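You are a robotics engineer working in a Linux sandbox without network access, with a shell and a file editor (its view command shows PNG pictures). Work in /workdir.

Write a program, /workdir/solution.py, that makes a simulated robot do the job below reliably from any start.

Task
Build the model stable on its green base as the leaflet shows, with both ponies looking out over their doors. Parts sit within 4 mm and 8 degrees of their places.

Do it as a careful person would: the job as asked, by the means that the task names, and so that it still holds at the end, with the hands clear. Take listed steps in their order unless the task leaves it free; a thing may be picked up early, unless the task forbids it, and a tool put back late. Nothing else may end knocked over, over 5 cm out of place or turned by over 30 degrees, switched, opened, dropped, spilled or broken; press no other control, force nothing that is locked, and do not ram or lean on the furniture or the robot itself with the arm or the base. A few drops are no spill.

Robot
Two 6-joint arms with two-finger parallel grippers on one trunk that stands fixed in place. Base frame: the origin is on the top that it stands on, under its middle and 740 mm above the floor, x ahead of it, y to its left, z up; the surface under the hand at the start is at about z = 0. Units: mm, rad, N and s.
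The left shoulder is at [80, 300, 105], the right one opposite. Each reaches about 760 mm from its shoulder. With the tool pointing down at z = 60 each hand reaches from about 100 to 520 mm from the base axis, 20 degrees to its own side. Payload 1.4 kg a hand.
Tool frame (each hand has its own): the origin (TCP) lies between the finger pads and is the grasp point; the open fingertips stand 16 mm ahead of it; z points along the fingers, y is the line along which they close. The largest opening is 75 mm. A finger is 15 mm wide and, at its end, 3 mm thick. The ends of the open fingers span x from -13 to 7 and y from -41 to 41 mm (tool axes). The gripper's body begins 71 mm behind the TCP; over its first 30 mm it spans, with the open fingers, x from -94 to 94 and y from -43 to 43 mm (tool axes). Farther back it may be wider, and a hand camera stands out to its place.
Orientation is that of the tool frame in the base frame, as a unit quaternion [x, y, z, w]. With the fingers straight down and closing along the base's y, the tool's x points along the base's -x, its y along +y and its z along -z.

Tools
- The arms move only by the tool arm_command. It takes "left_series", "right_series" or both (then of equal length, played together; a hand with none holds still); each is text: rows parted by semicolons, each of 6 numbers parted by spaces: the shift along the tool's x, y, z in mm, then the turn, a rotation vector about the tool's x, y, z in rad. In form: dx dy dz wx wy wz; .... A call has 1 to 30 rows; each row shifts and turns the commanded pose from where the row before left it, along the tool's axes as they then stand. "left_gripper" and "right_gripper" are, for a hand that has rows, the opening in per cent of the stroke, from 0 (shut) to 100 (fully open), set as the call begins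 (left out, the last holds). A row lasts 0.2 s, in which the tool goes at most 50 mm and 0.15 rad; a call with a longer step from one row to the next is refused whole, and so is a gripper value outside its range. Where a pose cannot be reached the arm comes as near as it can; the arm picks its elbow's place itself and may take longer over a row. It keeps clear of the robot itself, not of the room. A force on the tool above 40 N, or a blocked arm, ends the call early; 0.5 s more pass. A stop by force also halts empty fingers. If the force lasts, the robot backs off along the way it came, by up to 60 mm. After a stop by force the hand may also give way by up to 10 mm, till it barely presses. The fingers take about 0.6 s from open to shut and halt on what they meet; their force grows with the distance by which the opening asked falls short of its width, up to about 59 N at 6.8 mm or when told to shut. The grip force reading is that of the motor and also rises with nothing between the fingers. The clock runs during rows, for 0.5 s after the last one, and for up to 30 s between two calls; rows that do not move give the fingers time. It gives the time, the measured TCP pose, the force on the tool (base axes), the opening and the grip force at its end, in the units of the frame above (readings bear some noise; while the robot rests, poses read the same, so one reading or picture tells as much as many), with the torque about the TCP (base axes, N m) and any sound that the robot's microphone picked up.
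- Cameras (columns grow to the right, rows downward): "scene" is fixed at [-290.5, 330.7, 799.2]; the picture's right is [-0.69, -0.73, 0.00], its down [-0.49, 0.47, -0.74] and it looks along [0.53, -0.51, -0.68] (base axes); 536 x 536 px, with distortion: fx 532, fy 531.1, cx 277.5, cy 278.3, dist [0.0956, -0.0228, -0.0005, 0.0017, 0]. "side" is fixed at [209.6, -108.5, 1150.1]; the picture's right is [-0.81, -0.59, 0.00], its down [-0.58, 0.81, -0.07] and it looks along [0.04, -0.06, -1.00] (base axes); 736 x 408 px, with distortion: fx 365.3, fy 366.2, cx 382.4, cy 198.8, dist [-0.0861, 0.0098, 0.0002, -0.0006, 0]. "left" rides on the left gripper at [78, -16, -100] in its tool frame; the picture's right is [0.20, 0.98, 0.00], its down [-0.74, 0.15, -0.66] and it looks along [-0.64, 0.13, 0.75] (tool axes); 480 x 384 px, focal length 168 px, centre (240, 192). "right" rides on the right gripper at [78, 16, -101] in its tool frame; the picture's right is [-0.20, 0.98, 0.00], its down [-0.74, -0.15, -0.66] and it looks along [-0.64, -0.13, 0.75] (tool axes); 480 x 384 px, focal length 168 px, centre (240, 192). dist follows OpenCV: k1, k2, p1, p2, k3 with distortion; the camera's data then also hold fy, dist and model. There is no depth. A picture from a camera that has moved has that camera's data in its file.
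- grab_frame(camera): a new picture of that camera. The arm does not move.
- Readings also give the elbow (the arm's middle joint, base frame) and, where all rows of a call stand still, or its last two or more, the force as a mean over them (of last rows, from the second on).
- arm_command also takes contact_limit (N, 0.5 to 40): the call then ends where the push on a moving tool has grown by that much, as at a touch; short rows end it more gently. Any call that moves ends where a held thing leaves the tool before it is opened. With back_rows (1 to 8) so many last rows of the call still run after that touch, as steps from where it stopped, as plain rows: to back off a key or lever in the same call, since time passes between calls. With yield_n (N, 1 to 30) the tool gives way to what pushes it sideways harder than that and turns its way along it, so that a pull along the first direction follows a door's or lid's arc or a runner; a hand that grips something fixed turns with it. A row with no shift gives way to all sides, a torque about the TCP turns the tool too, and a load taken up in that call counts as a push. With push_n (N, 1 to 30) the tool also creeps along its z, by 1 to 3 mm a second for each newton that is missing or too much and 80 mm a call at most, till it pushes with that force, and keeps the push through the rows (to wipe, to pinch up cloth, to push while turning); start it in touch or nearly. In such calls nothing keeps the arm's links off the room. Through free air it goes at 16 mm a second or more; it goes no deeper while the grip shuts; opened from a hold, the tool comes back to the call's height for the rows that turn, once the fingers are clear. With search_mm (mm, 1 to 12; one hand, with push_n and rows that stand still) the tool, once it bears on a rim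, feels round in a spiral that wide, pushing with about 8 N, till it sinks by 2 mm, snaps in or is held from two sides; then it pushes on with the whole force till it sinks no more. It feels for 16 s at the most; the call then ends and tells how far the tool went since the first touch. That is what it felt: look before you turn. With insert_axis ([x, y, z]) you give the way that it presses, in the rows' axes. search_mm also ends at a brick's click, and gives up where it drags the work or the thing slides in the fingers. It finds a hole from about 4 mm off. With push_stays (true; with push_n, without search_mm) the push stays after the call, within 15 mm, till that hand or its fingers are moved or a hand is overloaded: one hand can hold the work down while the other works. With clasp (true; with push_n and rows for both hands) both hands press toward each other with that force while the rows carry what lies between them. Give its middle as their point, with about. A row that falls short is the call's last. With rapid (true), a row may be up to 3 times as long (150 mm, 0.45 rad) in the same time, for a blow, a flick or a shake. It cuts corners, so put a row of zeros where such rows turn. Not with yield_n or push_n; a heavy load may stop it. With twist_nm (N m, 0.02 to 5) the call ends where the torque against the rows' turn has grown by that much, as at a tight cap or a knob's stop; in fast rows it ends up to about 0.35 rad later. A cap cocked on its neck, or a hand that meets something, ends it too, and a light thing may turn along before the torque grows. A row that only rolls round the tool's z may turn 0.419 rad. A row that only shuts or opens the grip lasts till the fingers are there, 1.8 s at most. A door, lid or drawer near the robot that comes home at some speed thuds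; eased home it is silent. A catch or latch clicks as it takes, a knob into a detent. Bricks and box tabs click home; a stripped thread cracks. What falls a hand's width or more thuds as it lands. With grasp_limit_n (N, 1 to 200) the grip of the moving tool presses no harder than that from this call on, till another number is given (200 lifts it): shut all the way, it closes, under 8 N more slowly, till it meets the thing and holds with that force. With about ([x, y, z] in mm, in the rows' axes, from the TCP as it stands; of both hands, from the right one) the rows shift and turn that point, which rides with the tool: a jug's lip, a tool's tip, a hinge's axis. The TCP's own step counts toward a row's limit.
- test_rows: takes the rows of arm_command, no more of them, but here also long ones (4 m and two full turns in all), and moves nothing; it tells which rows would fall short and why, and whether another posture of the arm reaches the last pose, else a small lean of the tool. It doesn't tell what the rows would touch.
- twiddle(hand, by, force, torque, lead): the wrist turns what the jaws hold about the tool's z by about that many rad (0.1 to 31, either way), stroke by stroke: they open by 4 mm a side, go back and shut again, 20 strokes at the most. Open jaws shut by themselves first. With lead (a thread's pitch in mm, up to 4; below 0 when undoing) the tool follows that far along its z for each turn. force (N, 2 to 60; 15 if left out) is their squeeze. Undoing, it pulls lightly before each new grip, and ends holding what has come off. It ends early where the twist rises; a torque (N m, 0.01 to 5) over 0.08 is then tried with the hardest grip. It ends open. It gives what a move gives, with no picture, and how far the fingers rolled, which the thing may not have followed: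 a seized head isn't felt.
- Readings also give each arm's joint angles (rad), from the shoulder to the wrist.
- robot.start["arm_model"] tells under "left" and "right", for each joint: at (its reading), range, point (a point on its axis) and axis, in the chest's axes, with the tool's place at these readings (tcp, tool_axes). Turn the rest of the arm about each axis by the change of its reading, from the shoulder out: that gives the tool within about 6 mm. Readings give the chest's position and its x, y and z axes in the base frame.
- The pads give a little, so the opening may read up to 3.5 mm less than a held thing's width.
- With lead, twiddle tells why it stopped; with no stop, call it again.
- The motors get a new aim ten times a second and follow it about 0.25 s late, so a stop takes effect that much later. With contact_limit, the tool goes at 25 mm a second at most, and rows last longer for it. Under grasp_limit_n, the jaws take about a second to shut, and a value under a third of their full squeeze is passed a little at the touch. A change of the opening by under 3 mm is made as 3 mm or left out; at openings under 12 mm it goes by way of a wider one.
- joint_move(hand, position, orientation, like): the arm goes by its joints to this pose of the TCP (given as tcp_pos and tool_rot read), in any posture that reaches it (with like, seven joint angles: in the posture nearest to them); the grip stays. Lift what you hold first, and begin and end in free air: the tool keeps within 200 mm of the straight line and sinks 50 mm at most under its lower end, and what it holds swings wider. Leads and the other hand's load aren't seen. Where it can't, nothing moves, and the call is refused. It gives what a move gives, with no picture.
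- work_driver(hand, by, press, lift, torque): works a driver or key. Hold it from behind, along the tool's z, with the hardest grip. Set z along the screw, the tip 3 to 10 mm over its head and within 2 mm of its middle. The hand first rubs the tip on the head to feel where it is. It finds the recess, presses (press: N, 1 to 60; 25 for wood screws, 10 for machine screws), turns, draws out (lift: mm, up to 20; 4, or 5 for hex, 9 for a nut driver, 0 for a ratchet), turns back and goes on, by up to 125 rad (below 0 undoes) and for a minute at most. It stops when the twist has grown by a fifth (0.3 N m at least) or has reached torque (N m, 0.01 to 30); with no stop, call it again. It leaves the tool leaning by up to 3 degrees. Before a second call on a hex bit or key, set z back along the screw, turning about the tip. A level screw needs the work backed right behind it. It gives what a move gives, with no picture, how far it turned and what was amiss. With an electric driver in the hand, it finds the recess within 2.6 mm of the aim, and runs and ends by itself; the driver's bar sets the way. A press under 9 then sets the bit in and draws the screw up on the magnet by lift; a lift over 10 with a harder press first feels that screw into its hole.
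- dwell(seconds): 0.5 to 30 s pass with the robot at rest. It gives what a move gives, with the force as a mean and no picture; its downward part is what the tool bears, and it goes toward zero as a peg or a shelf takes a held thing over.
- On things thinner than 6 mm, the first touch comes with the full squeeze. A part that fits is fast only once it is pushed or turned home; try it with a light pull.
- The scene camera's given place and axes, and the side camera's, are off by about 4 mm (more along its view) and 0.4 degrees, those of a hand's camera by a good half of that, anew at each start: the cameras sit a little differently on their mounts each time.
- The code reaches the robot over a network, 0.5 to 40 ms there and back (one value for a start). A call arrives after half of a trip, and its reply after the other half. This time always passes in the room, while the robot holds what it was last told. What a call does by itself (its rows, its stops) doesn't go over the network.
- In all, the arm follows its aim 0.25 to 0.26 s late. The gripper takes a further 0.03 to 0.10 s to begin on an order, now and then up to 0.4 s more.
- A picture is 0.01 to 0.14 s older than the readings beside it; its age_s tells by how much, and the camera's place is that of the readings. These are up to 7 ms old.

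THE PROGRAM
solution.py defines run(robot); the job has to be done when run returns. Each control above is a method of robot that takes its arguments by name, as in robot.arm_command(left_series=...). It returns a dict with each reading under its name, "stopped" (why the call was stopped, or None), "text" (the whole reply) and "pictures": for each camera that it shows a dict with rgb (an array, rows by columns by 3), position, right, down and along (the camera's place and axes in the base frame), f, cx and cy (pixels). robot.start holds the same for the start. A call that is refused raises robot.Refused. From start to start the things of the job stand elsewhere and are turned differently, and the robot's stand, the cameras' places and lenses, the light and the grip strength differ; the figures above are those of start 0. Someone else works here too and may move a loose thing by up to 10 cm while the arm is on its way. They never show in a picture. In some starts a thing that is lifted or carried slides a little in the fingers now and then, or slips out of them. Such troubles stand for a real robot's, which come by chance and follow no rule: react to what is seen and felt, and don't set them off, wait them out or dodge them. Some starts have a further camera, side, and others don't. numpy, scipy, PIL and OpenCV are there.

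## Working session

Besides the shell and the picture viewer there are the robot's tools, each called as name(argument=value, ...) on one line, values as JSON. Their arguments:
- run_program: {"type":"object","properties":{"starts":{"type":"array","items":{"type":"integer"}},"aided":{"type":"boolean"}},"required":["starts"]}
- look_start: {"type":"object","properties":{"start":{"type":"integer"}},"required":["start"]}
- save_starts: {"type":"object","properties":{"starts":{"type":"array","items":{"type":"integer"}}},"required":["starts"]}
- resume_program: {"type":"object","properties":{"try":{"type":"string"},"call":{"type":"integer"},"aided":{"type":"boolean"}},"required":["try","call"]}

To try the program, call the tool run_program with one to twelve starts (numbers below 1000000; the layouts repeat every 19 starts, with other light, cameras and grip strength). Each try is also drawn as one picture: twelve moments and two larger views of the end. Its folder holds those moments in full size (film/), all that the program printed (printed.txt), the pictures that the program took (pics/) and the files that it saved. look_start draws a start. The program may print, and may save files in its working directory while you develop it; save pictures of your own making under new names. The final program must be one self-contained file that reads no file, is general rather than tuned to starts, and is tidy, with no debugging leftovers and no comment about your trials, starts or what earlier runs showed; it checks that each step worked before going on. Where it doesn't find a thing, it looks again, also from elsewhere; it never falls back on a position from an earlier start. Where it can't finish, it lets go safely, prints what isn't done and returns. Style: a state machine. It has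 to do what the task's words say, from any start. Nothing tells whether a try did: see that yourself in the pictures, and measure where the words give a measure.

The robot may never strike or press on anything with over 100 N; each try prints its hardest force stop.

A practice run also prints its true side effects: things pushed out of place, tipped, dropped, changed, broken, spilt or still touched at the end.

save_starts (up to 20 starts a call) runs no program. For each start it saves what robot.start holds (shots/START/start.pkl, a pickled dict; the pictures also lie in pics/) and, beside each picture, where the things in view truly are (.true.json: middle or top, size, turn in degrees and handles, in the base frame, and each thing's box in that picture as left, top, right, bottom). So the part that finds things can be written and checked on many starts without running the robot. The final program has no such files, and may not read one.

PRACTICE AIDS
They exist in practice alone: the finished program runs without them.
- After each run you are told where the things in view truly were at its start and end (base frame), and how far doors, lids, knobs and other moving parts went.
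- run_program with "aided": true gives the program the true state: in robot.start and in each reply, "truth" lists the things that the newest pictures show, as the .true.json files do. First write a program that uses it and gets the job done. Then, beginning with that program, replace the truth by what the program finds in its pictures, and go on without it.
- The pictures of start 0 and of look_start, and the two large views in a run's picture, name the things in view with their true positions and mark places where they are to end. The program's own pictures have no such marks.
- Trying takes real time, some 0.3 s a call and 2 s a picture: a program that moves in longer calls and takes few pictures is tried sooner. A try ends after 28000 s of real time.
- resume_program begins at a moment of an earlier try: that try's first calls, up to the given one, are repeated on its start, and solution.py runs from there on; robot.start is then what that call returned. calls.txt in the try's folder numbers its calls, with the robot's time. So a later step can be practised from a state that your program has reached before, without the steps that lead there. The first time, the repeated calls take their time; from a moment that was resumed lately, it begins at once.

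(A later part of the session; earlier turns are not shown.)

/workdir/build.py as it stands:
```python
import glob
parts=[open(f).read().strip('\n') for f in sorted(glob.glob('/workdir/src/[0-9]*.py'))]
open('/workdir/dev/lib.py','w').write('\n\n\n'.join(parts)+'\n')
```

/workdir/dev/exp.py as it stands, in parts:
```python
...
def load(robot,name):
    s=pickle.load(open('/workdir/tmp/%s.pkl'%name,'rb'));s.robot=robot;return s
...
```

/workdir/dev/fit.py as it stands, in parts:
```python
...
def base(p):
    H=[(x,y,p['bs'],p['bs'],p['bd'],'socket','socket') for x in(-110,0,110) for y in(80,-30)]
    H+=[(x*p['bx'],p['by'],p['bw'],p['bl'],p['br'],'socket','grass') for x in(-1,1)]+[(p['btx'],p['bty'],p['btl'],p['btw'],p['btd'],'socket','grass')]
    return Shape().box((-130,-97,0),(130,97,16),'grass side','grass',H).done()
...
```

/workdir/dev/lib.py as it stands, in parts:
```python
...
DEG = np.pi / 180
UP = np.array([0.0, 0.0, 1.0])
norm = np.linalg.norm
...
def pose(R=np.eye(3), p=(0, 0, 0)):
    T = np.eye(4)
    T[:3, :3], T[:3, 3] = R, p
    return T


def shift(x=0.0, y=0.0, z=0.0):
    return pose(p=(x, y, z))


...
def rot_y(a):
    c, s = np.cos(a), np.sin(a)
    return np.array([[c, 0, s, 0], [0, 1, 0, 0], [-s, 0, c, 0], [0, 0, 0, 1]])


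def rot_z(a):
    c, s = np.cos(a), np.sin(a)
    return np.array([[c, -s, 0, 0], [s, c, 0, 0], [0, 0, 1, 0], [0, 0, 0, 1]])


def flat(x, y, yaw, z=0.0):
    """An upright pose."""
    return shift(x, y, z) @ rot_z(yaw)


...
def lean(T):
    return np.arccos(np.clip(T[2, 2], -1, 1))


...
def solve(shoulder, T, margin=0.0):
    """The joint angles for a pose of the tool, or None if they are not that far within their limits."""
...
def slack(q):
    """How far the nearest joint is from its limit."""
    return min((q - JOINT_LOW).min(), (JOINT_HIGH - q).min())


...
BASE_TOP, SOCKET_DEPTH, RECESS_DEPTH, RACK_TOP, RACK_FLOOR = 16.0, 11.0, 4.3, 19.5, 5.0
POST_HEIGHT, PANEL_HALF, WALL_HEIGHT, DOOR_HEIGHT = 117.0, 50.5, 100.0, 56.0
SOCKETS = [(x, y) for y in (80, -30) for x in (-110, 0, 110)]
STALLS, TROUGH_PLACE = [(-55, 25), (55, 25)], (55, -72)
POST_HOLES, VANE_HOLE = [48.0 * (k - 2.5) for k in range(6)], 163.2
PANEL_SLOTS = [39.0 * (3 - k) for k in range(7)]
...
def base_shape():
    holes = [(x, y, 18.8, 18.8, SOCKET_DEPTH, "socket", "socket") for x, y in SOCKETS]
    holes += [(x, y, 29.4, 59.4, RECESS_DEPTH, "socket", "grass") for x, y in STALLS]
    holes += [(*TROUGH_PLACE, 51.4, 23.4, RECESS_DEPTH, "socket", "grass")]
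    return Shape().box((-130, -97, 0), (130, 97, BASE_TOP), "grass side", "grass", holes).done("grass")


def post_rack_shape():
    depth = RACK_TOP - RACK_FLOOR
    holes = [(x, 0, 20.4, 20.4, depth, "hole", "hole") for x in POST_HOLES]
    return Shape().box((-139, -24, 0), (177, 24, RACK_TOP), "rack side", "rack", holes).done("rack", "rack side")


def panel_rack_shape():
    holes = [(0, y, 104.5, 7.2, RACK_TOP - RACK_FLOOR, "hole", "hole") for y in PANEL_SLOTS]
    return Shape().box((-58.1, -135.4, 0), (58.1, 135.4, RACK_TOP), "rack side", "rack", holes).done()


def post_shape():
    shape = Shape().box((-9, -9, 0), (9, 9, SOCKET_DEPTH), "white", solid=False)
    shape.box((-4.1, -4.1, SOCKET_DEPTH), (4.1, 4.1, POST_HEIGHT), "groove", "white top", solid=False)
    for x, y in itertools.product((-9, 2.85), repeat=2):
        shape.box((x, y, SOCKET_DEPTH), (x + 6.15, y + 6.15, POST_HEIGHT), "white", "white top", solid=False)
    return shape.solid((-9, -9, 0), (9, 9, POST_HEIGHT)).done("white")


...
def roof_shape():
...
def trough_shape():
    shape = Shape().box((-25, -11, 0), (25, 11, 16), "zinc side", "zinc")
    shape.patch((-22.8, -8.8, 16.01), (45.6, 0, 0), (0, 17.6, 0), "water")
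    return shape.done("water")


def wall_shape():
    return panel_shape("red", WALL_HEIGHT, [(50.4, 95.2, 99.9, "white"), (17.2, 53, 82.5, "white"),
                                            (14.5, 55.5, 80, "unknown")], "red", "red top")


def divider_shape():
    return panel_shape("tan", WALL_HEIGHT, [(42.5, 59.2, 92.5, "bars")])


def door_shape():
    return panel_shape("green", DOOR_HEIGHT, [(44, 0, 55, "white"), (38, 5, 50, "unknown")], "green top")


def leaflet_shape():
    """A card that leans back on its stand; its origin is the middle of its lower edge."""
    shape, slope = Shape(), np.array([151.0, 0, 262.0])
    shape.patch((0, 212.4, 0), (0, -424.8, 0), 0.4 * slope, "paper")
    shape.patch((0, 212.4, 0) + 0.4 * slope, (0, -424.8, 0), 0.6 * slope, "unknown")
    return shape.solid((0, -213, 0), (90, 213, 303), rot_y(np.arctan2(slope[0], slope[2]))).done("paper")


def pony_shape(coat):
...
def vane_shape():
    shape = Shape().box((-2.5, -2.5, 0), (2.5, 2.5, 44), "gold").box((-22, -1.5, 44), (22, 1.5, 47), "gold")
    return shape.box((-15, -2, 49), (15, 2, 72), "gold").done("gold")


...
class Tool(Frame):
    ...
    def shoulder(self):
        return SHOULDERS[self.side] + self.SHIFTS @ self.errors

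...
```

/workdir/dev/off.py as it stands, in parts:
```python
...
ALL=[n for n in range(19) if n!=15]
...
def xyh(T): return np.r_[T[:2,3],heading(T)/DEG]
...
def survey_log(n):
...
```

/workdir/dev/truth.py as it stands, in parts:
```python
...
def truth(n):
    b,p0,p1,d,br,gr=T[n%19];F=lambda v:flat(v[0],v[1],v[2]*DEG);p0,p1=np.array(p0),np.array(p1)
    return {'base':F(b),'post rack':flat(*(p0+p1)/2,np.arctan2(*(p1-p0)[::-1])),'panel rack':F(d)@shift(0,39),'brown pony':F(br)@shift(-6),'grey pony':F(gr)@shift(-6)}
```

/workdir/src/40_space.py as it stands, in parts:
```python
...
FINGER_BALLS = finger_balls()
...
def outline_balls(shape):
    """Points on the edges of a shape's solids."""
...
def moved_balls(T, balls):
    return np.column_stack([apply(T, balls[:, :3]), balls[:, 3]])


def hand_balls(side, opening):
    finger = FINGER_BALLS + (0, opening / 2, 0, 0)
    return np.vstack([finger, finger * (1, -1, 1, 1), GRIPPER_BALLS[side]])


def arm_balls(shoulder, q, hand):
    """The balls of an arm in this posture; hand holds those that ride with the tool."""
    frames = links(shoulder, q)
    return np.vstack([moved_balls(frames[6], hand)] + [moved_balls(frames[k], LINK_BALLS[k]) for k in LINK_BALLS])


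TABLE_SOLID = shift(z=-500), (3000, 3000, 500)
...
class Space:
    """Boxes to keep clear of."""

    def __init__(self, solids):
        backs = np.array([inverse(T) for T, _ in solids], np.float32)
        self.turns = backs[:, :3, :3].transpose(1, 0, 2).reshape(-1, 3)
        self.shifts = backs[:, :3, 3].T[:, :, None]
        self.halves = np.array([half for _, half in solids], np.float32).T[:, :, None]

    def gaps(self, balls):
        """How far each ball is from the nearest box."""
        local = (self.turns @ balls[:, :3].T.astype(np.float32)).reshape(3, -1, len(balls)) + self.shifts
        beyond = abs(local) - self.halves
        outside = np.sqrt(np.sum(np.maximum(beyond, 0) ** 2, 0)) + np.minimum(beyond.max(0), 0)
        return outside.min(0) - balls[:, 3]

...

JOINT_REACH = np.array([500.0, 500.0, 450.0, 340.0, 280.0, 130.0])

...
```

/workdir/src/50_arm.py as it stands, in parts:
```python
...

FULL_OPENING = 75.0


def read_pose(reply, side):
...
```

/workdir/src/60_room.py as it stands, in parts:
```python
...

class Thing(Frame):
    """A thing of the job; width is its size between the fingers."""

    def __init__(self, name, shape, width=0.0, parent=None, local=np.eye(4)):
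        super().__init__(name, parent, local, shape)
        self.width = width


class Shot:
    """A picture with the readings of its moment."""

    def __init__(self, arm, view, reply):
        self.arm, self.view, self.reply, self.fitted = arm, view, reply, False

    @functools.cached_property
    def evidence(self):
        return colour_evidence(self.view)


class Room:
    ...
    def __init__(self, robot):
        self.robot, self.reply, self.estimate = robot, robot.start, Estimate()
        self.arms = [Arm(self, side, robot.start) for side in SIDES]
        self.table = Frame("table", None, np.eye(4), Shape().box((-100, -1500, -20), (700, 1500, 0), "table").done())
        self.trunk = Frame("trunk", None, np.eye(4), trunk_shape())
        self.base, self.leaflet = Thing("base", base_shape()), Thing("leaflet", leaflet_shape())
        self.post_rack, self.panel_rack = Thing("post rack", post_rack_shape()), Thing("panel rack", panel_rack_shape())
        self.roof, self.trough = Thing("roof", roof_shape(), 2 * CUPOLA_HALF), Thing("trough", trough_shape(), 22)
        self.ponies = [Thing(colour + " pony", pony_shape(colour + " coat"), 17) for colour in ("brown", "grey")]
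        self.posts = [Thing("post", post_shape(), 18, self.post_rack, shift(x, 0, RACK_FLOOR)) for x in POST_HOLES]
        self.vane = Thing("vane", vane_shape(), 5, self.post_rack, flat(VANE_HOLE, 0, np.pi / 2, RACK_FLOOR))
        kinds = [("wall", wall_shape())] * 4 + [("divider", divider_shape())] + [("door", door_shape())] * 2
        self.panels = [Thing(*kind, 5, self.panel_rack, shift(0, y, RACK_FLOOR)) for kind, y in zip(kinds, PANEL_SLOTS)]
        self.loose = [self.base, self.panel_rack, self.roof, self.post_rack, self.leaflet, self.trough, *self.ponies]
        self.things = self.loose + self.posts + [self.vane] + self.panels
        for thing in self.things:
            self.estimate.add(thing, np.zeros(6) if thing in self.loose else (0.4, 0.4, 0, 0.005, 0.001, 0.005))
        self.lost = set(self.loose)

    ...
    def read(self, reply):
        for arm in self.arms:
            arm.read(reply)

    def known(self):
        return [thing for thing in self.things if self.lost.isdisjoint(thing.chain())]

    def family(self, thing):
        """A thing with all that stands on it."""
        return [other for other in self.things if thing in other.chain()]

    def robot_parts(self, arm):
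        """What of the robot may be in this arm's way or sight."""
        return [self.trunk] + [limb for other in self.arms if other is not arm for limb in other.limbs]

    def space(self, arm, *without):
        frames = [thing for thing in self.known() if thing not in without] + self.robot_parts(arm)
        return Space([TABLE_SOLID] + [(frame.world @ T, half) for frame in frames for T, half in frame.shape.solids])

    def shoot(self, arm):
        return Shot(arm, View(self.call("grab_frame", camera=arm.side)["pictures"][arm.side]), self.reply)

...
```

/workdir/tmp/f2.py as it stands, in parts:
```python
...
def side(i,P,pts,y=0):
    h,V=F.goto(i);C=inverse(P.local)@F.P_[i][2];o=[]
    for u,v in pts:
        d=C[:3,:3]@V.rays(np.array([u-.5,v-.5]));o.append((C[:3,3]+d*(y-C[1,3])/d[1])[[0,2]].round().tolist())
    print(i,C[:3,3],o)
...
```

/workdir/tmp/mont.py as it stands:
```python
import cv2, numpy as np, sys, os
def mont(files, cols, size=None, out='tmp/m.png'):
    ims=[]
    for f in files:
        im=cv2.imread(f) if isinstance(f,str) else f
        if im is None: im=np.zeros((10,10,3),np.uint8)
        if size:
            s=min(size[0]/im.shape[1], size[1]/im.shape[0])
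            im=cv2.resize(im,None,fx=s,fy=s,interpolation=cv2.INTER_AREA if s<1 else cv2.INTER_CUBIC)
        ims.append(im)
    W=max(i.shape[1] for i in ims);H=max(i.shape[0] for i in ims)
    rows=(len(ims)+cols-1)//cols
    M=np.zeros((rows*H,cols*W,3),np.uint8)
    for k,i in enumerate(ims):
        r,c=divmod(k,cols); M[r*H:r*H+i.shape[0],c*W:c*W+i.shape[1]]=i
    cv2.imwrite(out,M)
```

```bash
cd /workdir; ls runs/008_start3 runs/008_start3/pics runs/007_start3/pics runs/006_start3/pics | head -90 | tr '\n' ' '; cat dev/fit.py | head -60
```

```text
runs/006_start3/pics: 000_left.json 000_left.png 000_right.json 000_right.png 000_scene.json 000_scene.png 000_side.json 000_side.png 002_right.json 002_right.png 004_right.json 004_right.png 007_right.json 007_right.png 010_right.json 010_right.png 012_right.json 012_right.png 014_right.json 014_right.png 017_right.json 017_right.png 019_right.json 019_right.png 021_right.json 021_right.png 024_right.json 024_right.png 026_right.json 026_right.png 028_right.json 028_right.png 031_right.json 031_right.png 033_right.json 033_right.png 035_right.json 035_right.png 038_right.json 038_right.png 040_right.json 040_right.png 044_right.json 044_right.png 046_right.json 046_right.png 049_right.json 049_right.png 051_right.json 051_right.png 055_right.json 055_right.png 057_right.json 057_right.png 059_right.json 059_right.png 061_right.json 061_right.png 064_scene.json 064_scene.png 065_side.json 065_side.png  runs/007_start3/pics: 000_left.json 000_left.png 000_right.json 000_right.png 000_scene.json 000_scene.png 000_side.json 000_side.png  runs/008_start3: calls.txt film film.png pics printed.txt solution.py  runs/008_start3/pics: 000_left.json 000_left.png 000_right.json 000_right.png 000_scene.json 000_scene.png 000_side.json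 import sys,pickle,glob,time
sys.path.insert(0,'/workdir/dev');sys.path.insert(0,'/workdir/tmp')
from lib import *
from mont import mont
np.set_printoptions(precision=2,suppress=True,linewidth=170)
def cam_pose(p):
    u,_,v=np.linalg.svd(np.array([p['right'],p['down'],p['along']],float).T);return pose(u@v,p['position'])
def tcp(r,h): return pose(Rotation.from_quat(r[h+'_tool_rot']).as_matrix(),r[h+'_tcp_pos'])
def mount(h):
    s=SIDES[h];return cam_pose(dict(right=[.203*s,.979,0],down=[-.738,.153*s,-.657],along=[-.643,.133*s,.754],position=[78,-16*s,-100.5]))
class Params(Frame):
    def __init__(s,par): super().__init__('par',None,np.eye(4));s.par=dict(par);s.size=len(par);s.users=[];s.d={}
    def correct(s,c):
        for k,v in zip(s.par,c): s.par[k]+=v
        s.rebuild()
    def rebuild(s):
        for f,make in s.users: f.shape=make(s.par)
def draw(view,edges,sc=2,crop=None,label=''):
    im=cv2.resize(view.rgb[...,::-1].astype('u1'),None,fx=sc,fy=sc,interpolation=cv2.INTER_CUBIC)
    if len(edges.item):
        edges.scan(2);off,q=edges.locate(np.zeros(len(edges.item)),1.5)
        for uv,o,g in zip(view.project(edges.points),off,q):
            cv2.circle(im,tuple(np.round(((uv+.5)*sc-.5)*8).astype(int)),8,(255,0,255) if abs(o)<1 and g>.25 else (255,255,0),-1,cv2.LINE_AA,3)
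    x,y,w,h=crop or (0,0,480,270);im=im[int(y*sc):int((y+h)*sc),int(x*sc):int((x+w)*sc)].copy();cv2.putText(im,str(label),(5,20),0,.7,(0,0,255),2);return im
class Fit(Estimate):
    def __init__(s,run,par):
        super().__init__();s.L=pickle.load(open(glob.glob(f'/workdir/runs/{run}*/log.pkl')[0],'rb'));s.init=[]
        s.tool={h:s.add(Tool(h),Tool.SPREAD) for h in SIDES}
        s.cam={h:s.add(Frame('cam',s.tool[h],mount(h)),[2,2,2.5,.005,.005,.005]) for h in SIDES}
        s.P=s.add(Params({k:v[0] for k,v in par.items()}),[v[1] for v in par.values()])
        s.table=s.add(Frame('table',None,np.eye(4),Shape().box((-200,-1200,-20),(700,1200,0),'table').done()),[0]*6)
        s.things=[];s.fingers={}
        for h in SIDES:
            s.fingers[h]=[s.add(Frame('finger',s.tool[h],np.eye(4)),[0]*6) for k in range(2)]
            for f,sg in zip(s.fingers[h],(1,-1)): s.P.users.append((f,lambda p,sg=sg:finger(p,sg)))
        s.body=s.add(Frame('body',None,np.eye(4),Shape().box((-100,-50,-90),(22,50,-68),'unknown').done()),[0]*6);s.P.rebuild()
    def add(s,f,spread): s.init.append((f,spread));return super().add(f,spread)
    def thing(s,name,T,make,spread=(3,3,0,0,0,.03),parent=None):
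        f=s.add(Frame(name,parent,T),spread);s.P.users.append((f,make));f.shape=make(s.P.par);s.things.append(f);return f
    def restart(s,k=1):
        s.covariance[:]=0
        for f,sp in s.init: s.loosen(f,np.array(sp)*(1 if isinstance(f,Tool) else k))
    def effect(s,edges,camera,things):
        E=super().effect(edges,camera,things);g=edges.slopes()[:,:3];mk=dict(s.P.users)
        for k in np.unique(edges.item):
            f=things[k];m=edges.item==k;R=(inverse(camera.world)@f.world)[:3,:3]
            if f not in s.P.d:
                s.P.d[f]=[]
                for j,n in enumerate(s.P.par):
                    e=mk[f]({**s.P.par,n:s.P.par[n]+.01}).edges
                    if e.shape==f.shape.edges.shape and abs(e-f.shape.edges).max()>1e-6: s.P.d[f].append((j,(e-f.shape.edges)*100))
            for j,D in s.P.d[f]:
                if len(D)!=len(f.shape.edges): continue
                d=D[edges.number[m]];t=edges.part[m,None];E[m,s.P.slot.start+j]=np.sum((g[m]@R)*(d[:,0]*(1-t)+d[:,1]*t),1)
        return E
    def goto(s,i):
        e=s.L[i];h=e['h'];T=cam_pose(e['pic'])@inverse(mount(h));s.joints_read(s.tool[h],solve(h,T))
        for f,sg in zip(s.fingers[h],(1,-1)): f.local=shift(y=sg*e['r'][h+'_opening']/2)
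        s.body.parent=s.tool[h];return h,View(e['pic'])
    def see(s,i,things=None,fingers=True):
```

```bash
cd /workdir; cat > src/45_parts.py <<'E'
# ---------------------------------------------------------------- the kinds of parts and how they may be held

class Grip:
    """A way to hold a part: the tool's pose in the part's frame, the width between the pads, and how poor it is."""

    def __init__(self, point, yaw, tilt, width, cost=0.0, outward=0.0):
        self.pose = shift(*point) @ rot_z(yaw * DEG) @ shift(outward) @ rot_y(np.pi - tilt * DEG)
        self.width, self.cost = width, cost + ((tilt - 12) / 35) ** 2


class Kind:
    """What parts of one kind share. They look the same after a turn of 2 pi / turns; the open fingers leave them
    some room on each side."""

    def __init__(self, name, shape, grips=(), turns=1, room=10.0, force=50.0):
        self.name, self.shape, self.turns, self.room, self.force = name, shape, turns, room, force
        self.grips = grips


def panel_grips(heights):
    return [Grip((0, 0, z), yaw, tilt, 5, cost + abs(outward + 4) / 25, outward) for z, cost in heights
            for yaw in (0, 180) for tilt in (0, 10, 17, 24, 30, 36) for outward in (-28, -16, -4, 8, 20)]


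def post_grips():
    return [Grip((0, 0, z), yaw, tilt, 18, (z - 76) / 40) for z in (76, 88, 100) for yaw in (0, 90, 180, 270)
            for tilt in (0, 10, 20, 30, 38, 46, 54)]


def pony_grips():
    return [Grip((-4, 0, 47), yaw, tilt, 17) for yaw in (0, 180) for tilt in (-10, 0, 10, 20, 30, 40)]


def trough_grips():
    return [Grip((0, 0, 23.5), yaw, tilt, width, width / 50) for yaw, width in ((0, 22), (90, 50), (180, 22), (270, 50))
            for tilt in (0, 10, 20, 30)]


def roof_grips():
    return [Grip((0, 0, z), yaw, tilt, 26, z - 63) for yaw, z in ((0, 63), (90, 65), (180, 63), (270, 65))
            for tilt in (0, 10, 20, 28, 36, 44)]


def vane_grips():
    return [Grip((0, 0, 56), yaw, tilt, 4) for yaw in (0, 180) for tilt in (20, 28, 36, 44, 52, 60)]


def base_grips():
    """One fingertip in the middle front socket, the other at the front edge."""
    return [Grip((0, -68.2, 25.5), yaw, 20, 57.6, outward=-5.5) for yaw in (0, 180)]


WALL_GRIPS = panel_grips([(57, 0), (70, 0.6), (84, 1.5)])
BASE = Kind("base", base_shape(), base_grips(), room=6.5)
POST = Kind("post", post_shape(), post_grips(), 4, room=7)
WALL = Kind("wall", wall_shape(), WALL_GRIPS, 2, room=6)
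DIVIDER = Kind("divider", divider_shape(), WALL_GRIPS, 2, room=6)
DOOR = Kind("door", door_shape(), panel_grips([(48, 0), (55, 0.4), (61, 1)]), 2, room=6)
ROOF = Kind("roof", roof_shape(), roof_grips(), 2, room=8)
TROUGH = Kind("trough", trough_shape(), trough_grips(), 2, force=30)
PONIES = [Kind(coat + " pony", pony_shape(coat + " coat"), pony_grips(), force=30) for coat in ("brown", "grey")]
VANE = Kind("vane", vane_shape(), vane_grips(), room=8)
LEAFLET, POST_RACK = Kind("leaflet", leaflet_shape()), Kind("post rack", post_rack_shape())
PANEL_RACK = Kind("panel rack", panel_rack_shape())


class Thing(Frame):
    """A thing of the job. It stands in a seat, or else on the table, or it is in a hand."""

    def __init__(self, kind, seat=None):
        super().__init__(kind.name, seat and seat.parent, seat.local if seat else np.eye(4), kind.shape)
        self.kind, self.seat = kind, seat


class Seat:
    """A place for a part, as its pose on a parent (or the table); it sinks so deep into its hole or grooves."""

    def __init__(self, kind, parent, local, depth, grooves=False):
        self.kind, self.parent, self.local, self.depth, self.grooves = kind, parent, local, depth, grooves

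    @property
    def world(self):
        return self.local if self.parent is None else self.parent.world @ self.local


def stable_seats(base):
    """The places of all parts on the base, step by step as the leaflet shows them."""
    groove, sunk, middle = POST_HEIGHT - SOCKET_DEPTH, BASE_TOP - RECESS_DEPTH, STALLS[0][1]
    back, front = SOCKETS[0][1], SOCKETS[-1][1]

    def panels(kind, places):
        return [Seat(kind, base, flat(x, y, yaw * DEG, BASE_TOP), groove, grooves=True) for x, y, yaw in places]

    return [[Seat(TROUGH, base, shift(*TROUGH_PLACE, sunk), RECESS_DEPTH)],
            [Seat(kind, base, flat(x, y, -np.pi / 2, sunk), RECESS_DEPTH) for kind, (x, y) in zip(PONIES, STALLS)],
            [Seat(POST, base, shift(x, y, BASE_TOP - SOCKET_DEPTH), SOCKET_DEPTH) for x, y in SOCKETS],
            panels(DIVIDER, [(0, middle, 90)]),
            panels(WALL, [(-55, back, 0), (55, back, 0), (-110, middle, 90), (110, middle, 90)]),
            panels(DOOR, [(-55, front, 0), (55, front, 0)]),
            [Seat(ROOF, base, shift(0, middle, 114), 8)],
            [Seat(VANE, base, shift(0, middle, 172), 14)]]
E
cat > src/70_plan.py <<'E'
# ---------------------------------------------------------------- choosing arms, grips and resting places

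class Move:
    """One arm takes a thing by a grip and sets it into a seat, turned about the vertical by some angle."""

    def __init__(self, arm, thing, grip, seat, turn, cost):
        self.arm, self.thing, self.grip, self.seat, self.turn, self.cost = arm, thing, grip, seat, turn, cost


class Planner:
    """Plans for one thing in the room as it is now."""
    RELAY_COST = 4.0

    def __init__(self, room, thing):
        self.room, self.thing, self.kind = room, thing, thing.kind
        self.spaces = {arm: room.space(arm, *room.family(thing), alone=True) for arm in room.arms}

    def awkwardness(self, arm, grip, room_to_open, poses):
        """Grows as the hand nears a joint's limit or an obstacle with the thing at these poses."""
        hand, cost = hand_balls(arm.side, grip.width + 2 * room_to_open), 0.0
        for T in poses:
            q = solve(arm.tool.shoulder, T @ grip.pose, 0.04)
            if q is None:
                return np.inf
            gaps = self.spaces[arm].gaps(arm_balls(arm.tool.shoulder, q, hand))
            fingers, rest = gaps[:2 * len(FINGER_BALLS)].min(), gaps[2 * len(FINGER_BALLS):].min()
            if fingers < 1 or rest < 4:
                return np.inf
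            cost = max(cost, 0.12 / slack(q) + 4 / fingers + 8 / rest)
        return cost

    def taking(self, arm, grip, world, depth):
        return self.awkwardness(arm, grip, self.kind.room, [world, shift(z=depth + 8) @ world])

    def setting(self, arm, grip, world, depth):
        far = norm(world[:2, 3] - arm.tool.shoulder[:2]) / 400
        lifts = [depth + (6 if depth > 50 else 14), depth / 2, 0]
        return far ** 2 + self.awkwardness(arm, grip, RELEASE, [shift(z=z) @ world for z in lifts])

    def way_in(self, arm, grip, world, room_to_open):
        """The pose from which the open hand can go straight to a grip on the thing at this pose, or None."""
        space = self.spaces[arm].with_solids([(world @ T, half) for T, half in self.thing.shape.solids])
        return way_out(arm.tool.shoulder, world @ grip.pose, hand_balls(arm.side, grip.width + 2 * room_to_open), space)

    def best_move(self, arms, world, depth, seat, limit=np.inf):
        """The best move from a pose into a seat, or None."""
        moves, turns = [], 2 * np.pi * np.arange(self.kind.turns) / self.kind.turns
        for arm, grip in itertools.product(arms, self.kind.grips):
            cost = grip.cost + self.taking(arm, grip, world, depth)
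            if cost < limit:
                moves += [Move(arm, self.thing, grip, seat, turn,
                               cost + self.setting(arm, grip, seat.world @ rot_z(turn), seat.depth)) for turn in turns]
        for move in sorted(moves, key=lambda move: move.cost):
            if (move.cost < limit and self.way_in(move.arm, move.grip, world, self.kind.room) is not None
                    and self.way_in(move.arm, move.grip, seat.world @ rot_z(move.turn), RELEASE) is not None):
                return move
        return None

    def resting_places(self, seat):
        """Free seats of the racks and, for what can stand there, free places on the table within both arms' reach."""
        room, random = self.room, self.room.estimate.random
        taken = [thing.seat for thing in room.things]
        places = [other for other in room.rack_seats if other.kind.grips is self.kind.grips or
                  {other.kind, self.kind} <= {WALL, DIVIDER, DOOR}]
        places = [Seat(self.kind, other.parent, other.local, other.depth) for other in places
                  if not any(mine and mine.local is other.local for mine in taken)]
        if self.kind in (ROOF, TROUGH, *PONIES):
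            balls, space, count = outline_balls(self.thing.shape), room.space(None, self.thing, table=False), 0
            for _ in range(600):
                part = random.random()
                spot = part * self.thing.world[:2, 3] + (1 - part) * seat.world[:2, 3] + random.normal(size=2) * 80
                world = flat(*spot, random.uniform(-np.pi, np.pi))
                if count < 30 and 150 < spot[0] < 500 and space.gap(moved_balls(world, balls)) > 20:
                    places.append(Seat(self.kind, None, world, 0))
                    count += 1
        return places

    def next_move(self, seat):
        """The move that brings the thing into a seat, or else to a place from which it can be brought there."""
        arms, thing = self.room.arms, self.thing
        depth = thing.seat.depth if thing.seat else 0
        best = self.best_move(arms, thing.world, depth, seat)
        limit = np.inf if best is None else best.cost - self.RELAY_COST
        if limit > 4:
            for place in self.resting_places(seat):
                second = self.best_move(arms, place.world, place.depth, seat, limit)
                first = second and self.best_move(arms, thing.world, depth, place, 2 * (limit - second.cost))
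                if first:
                    best, limit = first, second.cost + first.cost / 2
        return best
E
python - <<'E'
p='/workdir/src/60_room.py';s=open(p).read()
a=s.index("class Thing(Frame)");b=s.index("class Shot")
s=s[:a]+s[b:]
a=s.index('        self.base, self.leaflet =');b=s.index("        self.loose =")
s=s[:a]+'''        self.base, self.leaflet, self.roof, self.trough = map(Thing, (BASE, LEAFLET, ROOF, TROUGH))
        self.post_rack, self.panel_rack, *self.ponies = map(Thing, (POST_RACK, PANEL_RACK, *PONIES))
        depth = RACK_TOP - RACK_FLOOR
        self.rack_seats = [Seat(POST, self.post_rack, shift(x, 0, RACK_FLOOR), depth) for x in POST_HOLES]
        self.rack_seats += [Seat(VANE, self.post_rack, flat(VANE_HOLE, 0, np.pi / 2, RACK_FLOOR), depth)]
        self.rack_seats += [Seat(kind, self.panel_rack, shift(0, y, RACK_FLOOR), depth)
                            for kind, y in zip([WALL] * 4 + [DIVIDER] + [DOOR] * 2, PANEL_SLOTS)]
'''+s[b:]
s=s.replace("self.loose + self.posts + [self.vane] + self.panels","self.loose + [Thing(seat.kind, seat) for seat in self.rack_seats]\n        self.steps = stable_seats(self.base)")
a=s.index('    def space(');b=s.index("    def shoot")
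s=s[:a]+'''    def space(self, arm, *without, alone=False, table=True):
        """What an arm has to keep clear of; if alone, as if the other arm were out of the way."""
        frames = [thing for thing in self.known() if thing not in without]
        frames += [self.trunk] if alone or arm is None else self.robot_parts(arm)
        return Space([TABLE_SOLID] * table + [(frame.world @ T, half) for frame in frames for T, half in frame.shape.solids])

'''+s[b:]
open(p,'w').write(s)
p='/workdir/src/40_space.py';s=open(p).read()
s=s.replace('''    def __init__(self, solids):
        backs''','''    def __init__(self, solids):
        self.solids = solids
        backs''')
s=s.replace('''    def gaps(self, balls):''','''    def with_solids(self, solids):
        return Space(self.solids + solids)

    def gaps(self, balls):''')
s=s.replace('''JOINT_REACH =''','''def way_out(shoulder, T, hand, space, clear=14.0):
    """The nearest pose clear of everything that the hand can go to in a straight line without turning, or None."""
    level = np.cross(T[:3, 1], UP)
    ways = np.array([-T[:3, 2], UP, UP + level, UP - level, level, -level])
    ways, least = list(ways / norm(ways, axis=1, keepdims=True)), None
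    for length in range(0, 150, 10):
        for way in ways.copy():
            there = pose(p=length * way) @ T
            q = solve(shoulder, there, 0.03)
            gap = -np.inf if q is None else space.gap(arm_balls(shoulder, q, hand))
            least = min(gap - 0.7, 4) if least is None else least
            if gap > clear:
                return there
            if not gap > least:
                ways = [other for other in ways if other is not way]
    return None


JOINT_REACH =''')
open(p,'w').write(s)
p='/workdir/src/50_arm.py';s=open(p).read()
s=s.replace("FULL_OPENING = 75.0\n","FULL_OPENING = 75.0\nRELEASE = 4.0  # How far each finger opens to let go.\n")
open(p,'w').write(s)
E
python build.py
cat > tmp/p2.py <<'E'
# dry run of the whole job on a surveyed room
import sys;sys.path.insert(0,'/workdir/dev')
from off import *
import json
L=json.load(open('tmp/layouts.json'))
def room(n):
    R,S=survey_log(n);R.read(R.reply);R.lost=set()
    for t in R.loose: t.local=flat(*np.array(L[str(n)][t.name])*[1,1,DEG])
    for k,v in truth(n).items(): [t for t in R.loose if t.name==k][0].local=v
    return R
def desc(m):
    g=m.grip.pose;return '%s%s %s t%d z%d u%d %.1f'%(m.thing.name[:5],'' if m.seat.parent and m.seat.parent.name=='base' else '(R)',m.arm.side[0],round((np.pi-lean(g))/DEG),g[2,3],g[:2,3]@-g[:2,0]/norm(g[:2,0]),m.cost)
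def dry(R,steps=None):
    main=min(R.arms,key=lambda a:norm(a.tool.shoulder-R.base.world[:3,3]));out=[]
    for step in steps or R.steps:
        for seat in sorted(step,key=lambda s:-norm(s.world[:2,3]-main.tool.shoulder[:2])):
            t=min([t for t in R.things if t.kind is seat.kind and t.parent is not R.base],key=lambda t:norm(t.world[:2,3]-main.tool.shoulder[:2]))
            for k in range(3):
                m=Planner(R,t).next_move(seat)
                if m is None: out.append('**%s FAIL**'%t.name);t.parent,t.local,t.seat=seat.parent,seat.local,seat;break
                t.parent,t.local,t.seat=m.seat.parent,m.seat.local@rot_z(m.turn),m.seat;out.append(desc(m))
                if m.seat is seat: break
    return out
E
cat > tmp/mk.py <<'E'
import sys,json;sys.path.insert(0,'/workdir/dev')
from off import *
json.dump({n:{t.name:xyh(t.world).tolist() for t in pickle.load(open('tmp/room%d.pkl'%n,'rb')).loose} for n in ALL},open('tmp/layouts.json','w'))
E
python tmp/mk.py; cat > tmp/p3.py <<'E'
from p2 import *
for n in (4,2):
    R=room(n);t0=time.time();print(n,'|'.join(dry(R)),time.time()-t0)
E
python tmp/p3.py
```

```text
4 troug r t0 z23 u0 3.7|grey  r t10 z47 u-4 1.5|brown r t10 z47 u-4 1.1|post r t20 z76 u0 1.9|post r t20 z76 u0 1.9|post r t20 z76 u0 1.6|post r t20 z76 u0 1.6|post r t30 z76 u0 1.6|post r t30 z88 u0 2.7|**divider FAIL**|**wall FAIL**|wall r t17 z57 u-4 2.6|wall r t17 z57 u-4 2.4|**wall FAIL**|door r t17 z61 u-28 5.3|door r t17 z61 u-28 4.8|roof(R) r t36 z65 u0 4.4|roof r t28 z63 u0 1.5|**vane FAIL** 2.0210087299346924
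2 troug l t30 z23 u0 4.5|brown l t0 z47 u-4 2.6|grey  l t30 z47 u4 1.7|post l t30 z76 u0 2.3|post l t20 z76 u0 2.1|post l t20 z76 u0 1.9|post l t30 z76 u0 1.7|post l t30 z76 u0 1.7|post l t38 z76 u0 1.9|divid l t24 z57 u-4 2.9|wall l t36 z57 u8 5.2|wall l t17 z57 u-4 3.0|wall l t17 z57 u-4 2.7|wall l t24 z57 u-4 1.8|door l t17 z61 u-28 5.4|door l t17 z61 u-28 4.9|roof l t28 z63 u0 1.7|**vane FAIL** 0.792583703994751
```

```bash
cd /workdir; ls; ls src dev tmp | head -120; wc -l src/*.py
```

```text
build.py
dev
pics
runs
shots
solution.py
src
start0
tmp
dev:
__pycache__
ba.py
exp.py
fit.py
k.py
lib.py
off.py
truth.py
v0.py
x.py

src:
10_math.py
20_shapes.py
30_vision.py
35_finding.py
40_space.py
45_parts.py
50_arm.py
60_room.py
70_plan.py

tmp:
c2.pkl
c2.py
c3.py
c4.py
cams.pkl
carve.pkl
carve.py
cb.py
e1.pkl
f1.py
f2.py
f3.py
f4.py
g1.py
g2.py
k0.py
k1.py
layouts.json
lf.py
m.png
m1.png
m2.png
mk.py
mont.py
o1.txt
o2.txt
p1.py
p2.py
p3.py
rect.py
room0.pkl
room1.pkl
room10.pkl
room11.pkl
room12.pkl
room13.pkl
room14.pkl
room16.pkl
room17.pkl
room18.pkl
room2.pkl
room3.pkl
room4.pkl
room5.pkl
room6.pkl
room7.pkl
room8.pkl
room9.pkl
s1.py
s2.py
s3.py
s4.py
s5.py
show.py
t.py
v1.py
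zoom.py
  159 src/10_math.py
  220 src/20_shapes.py
  354 src/30_vision.py
  151 src/35_finding.py
  171 src/40_space.py
  101 src/45_parts.py
  125 src/50_arm.py
  138 src/60_room.py
   90 src/70_plan.py
 1509 total
```

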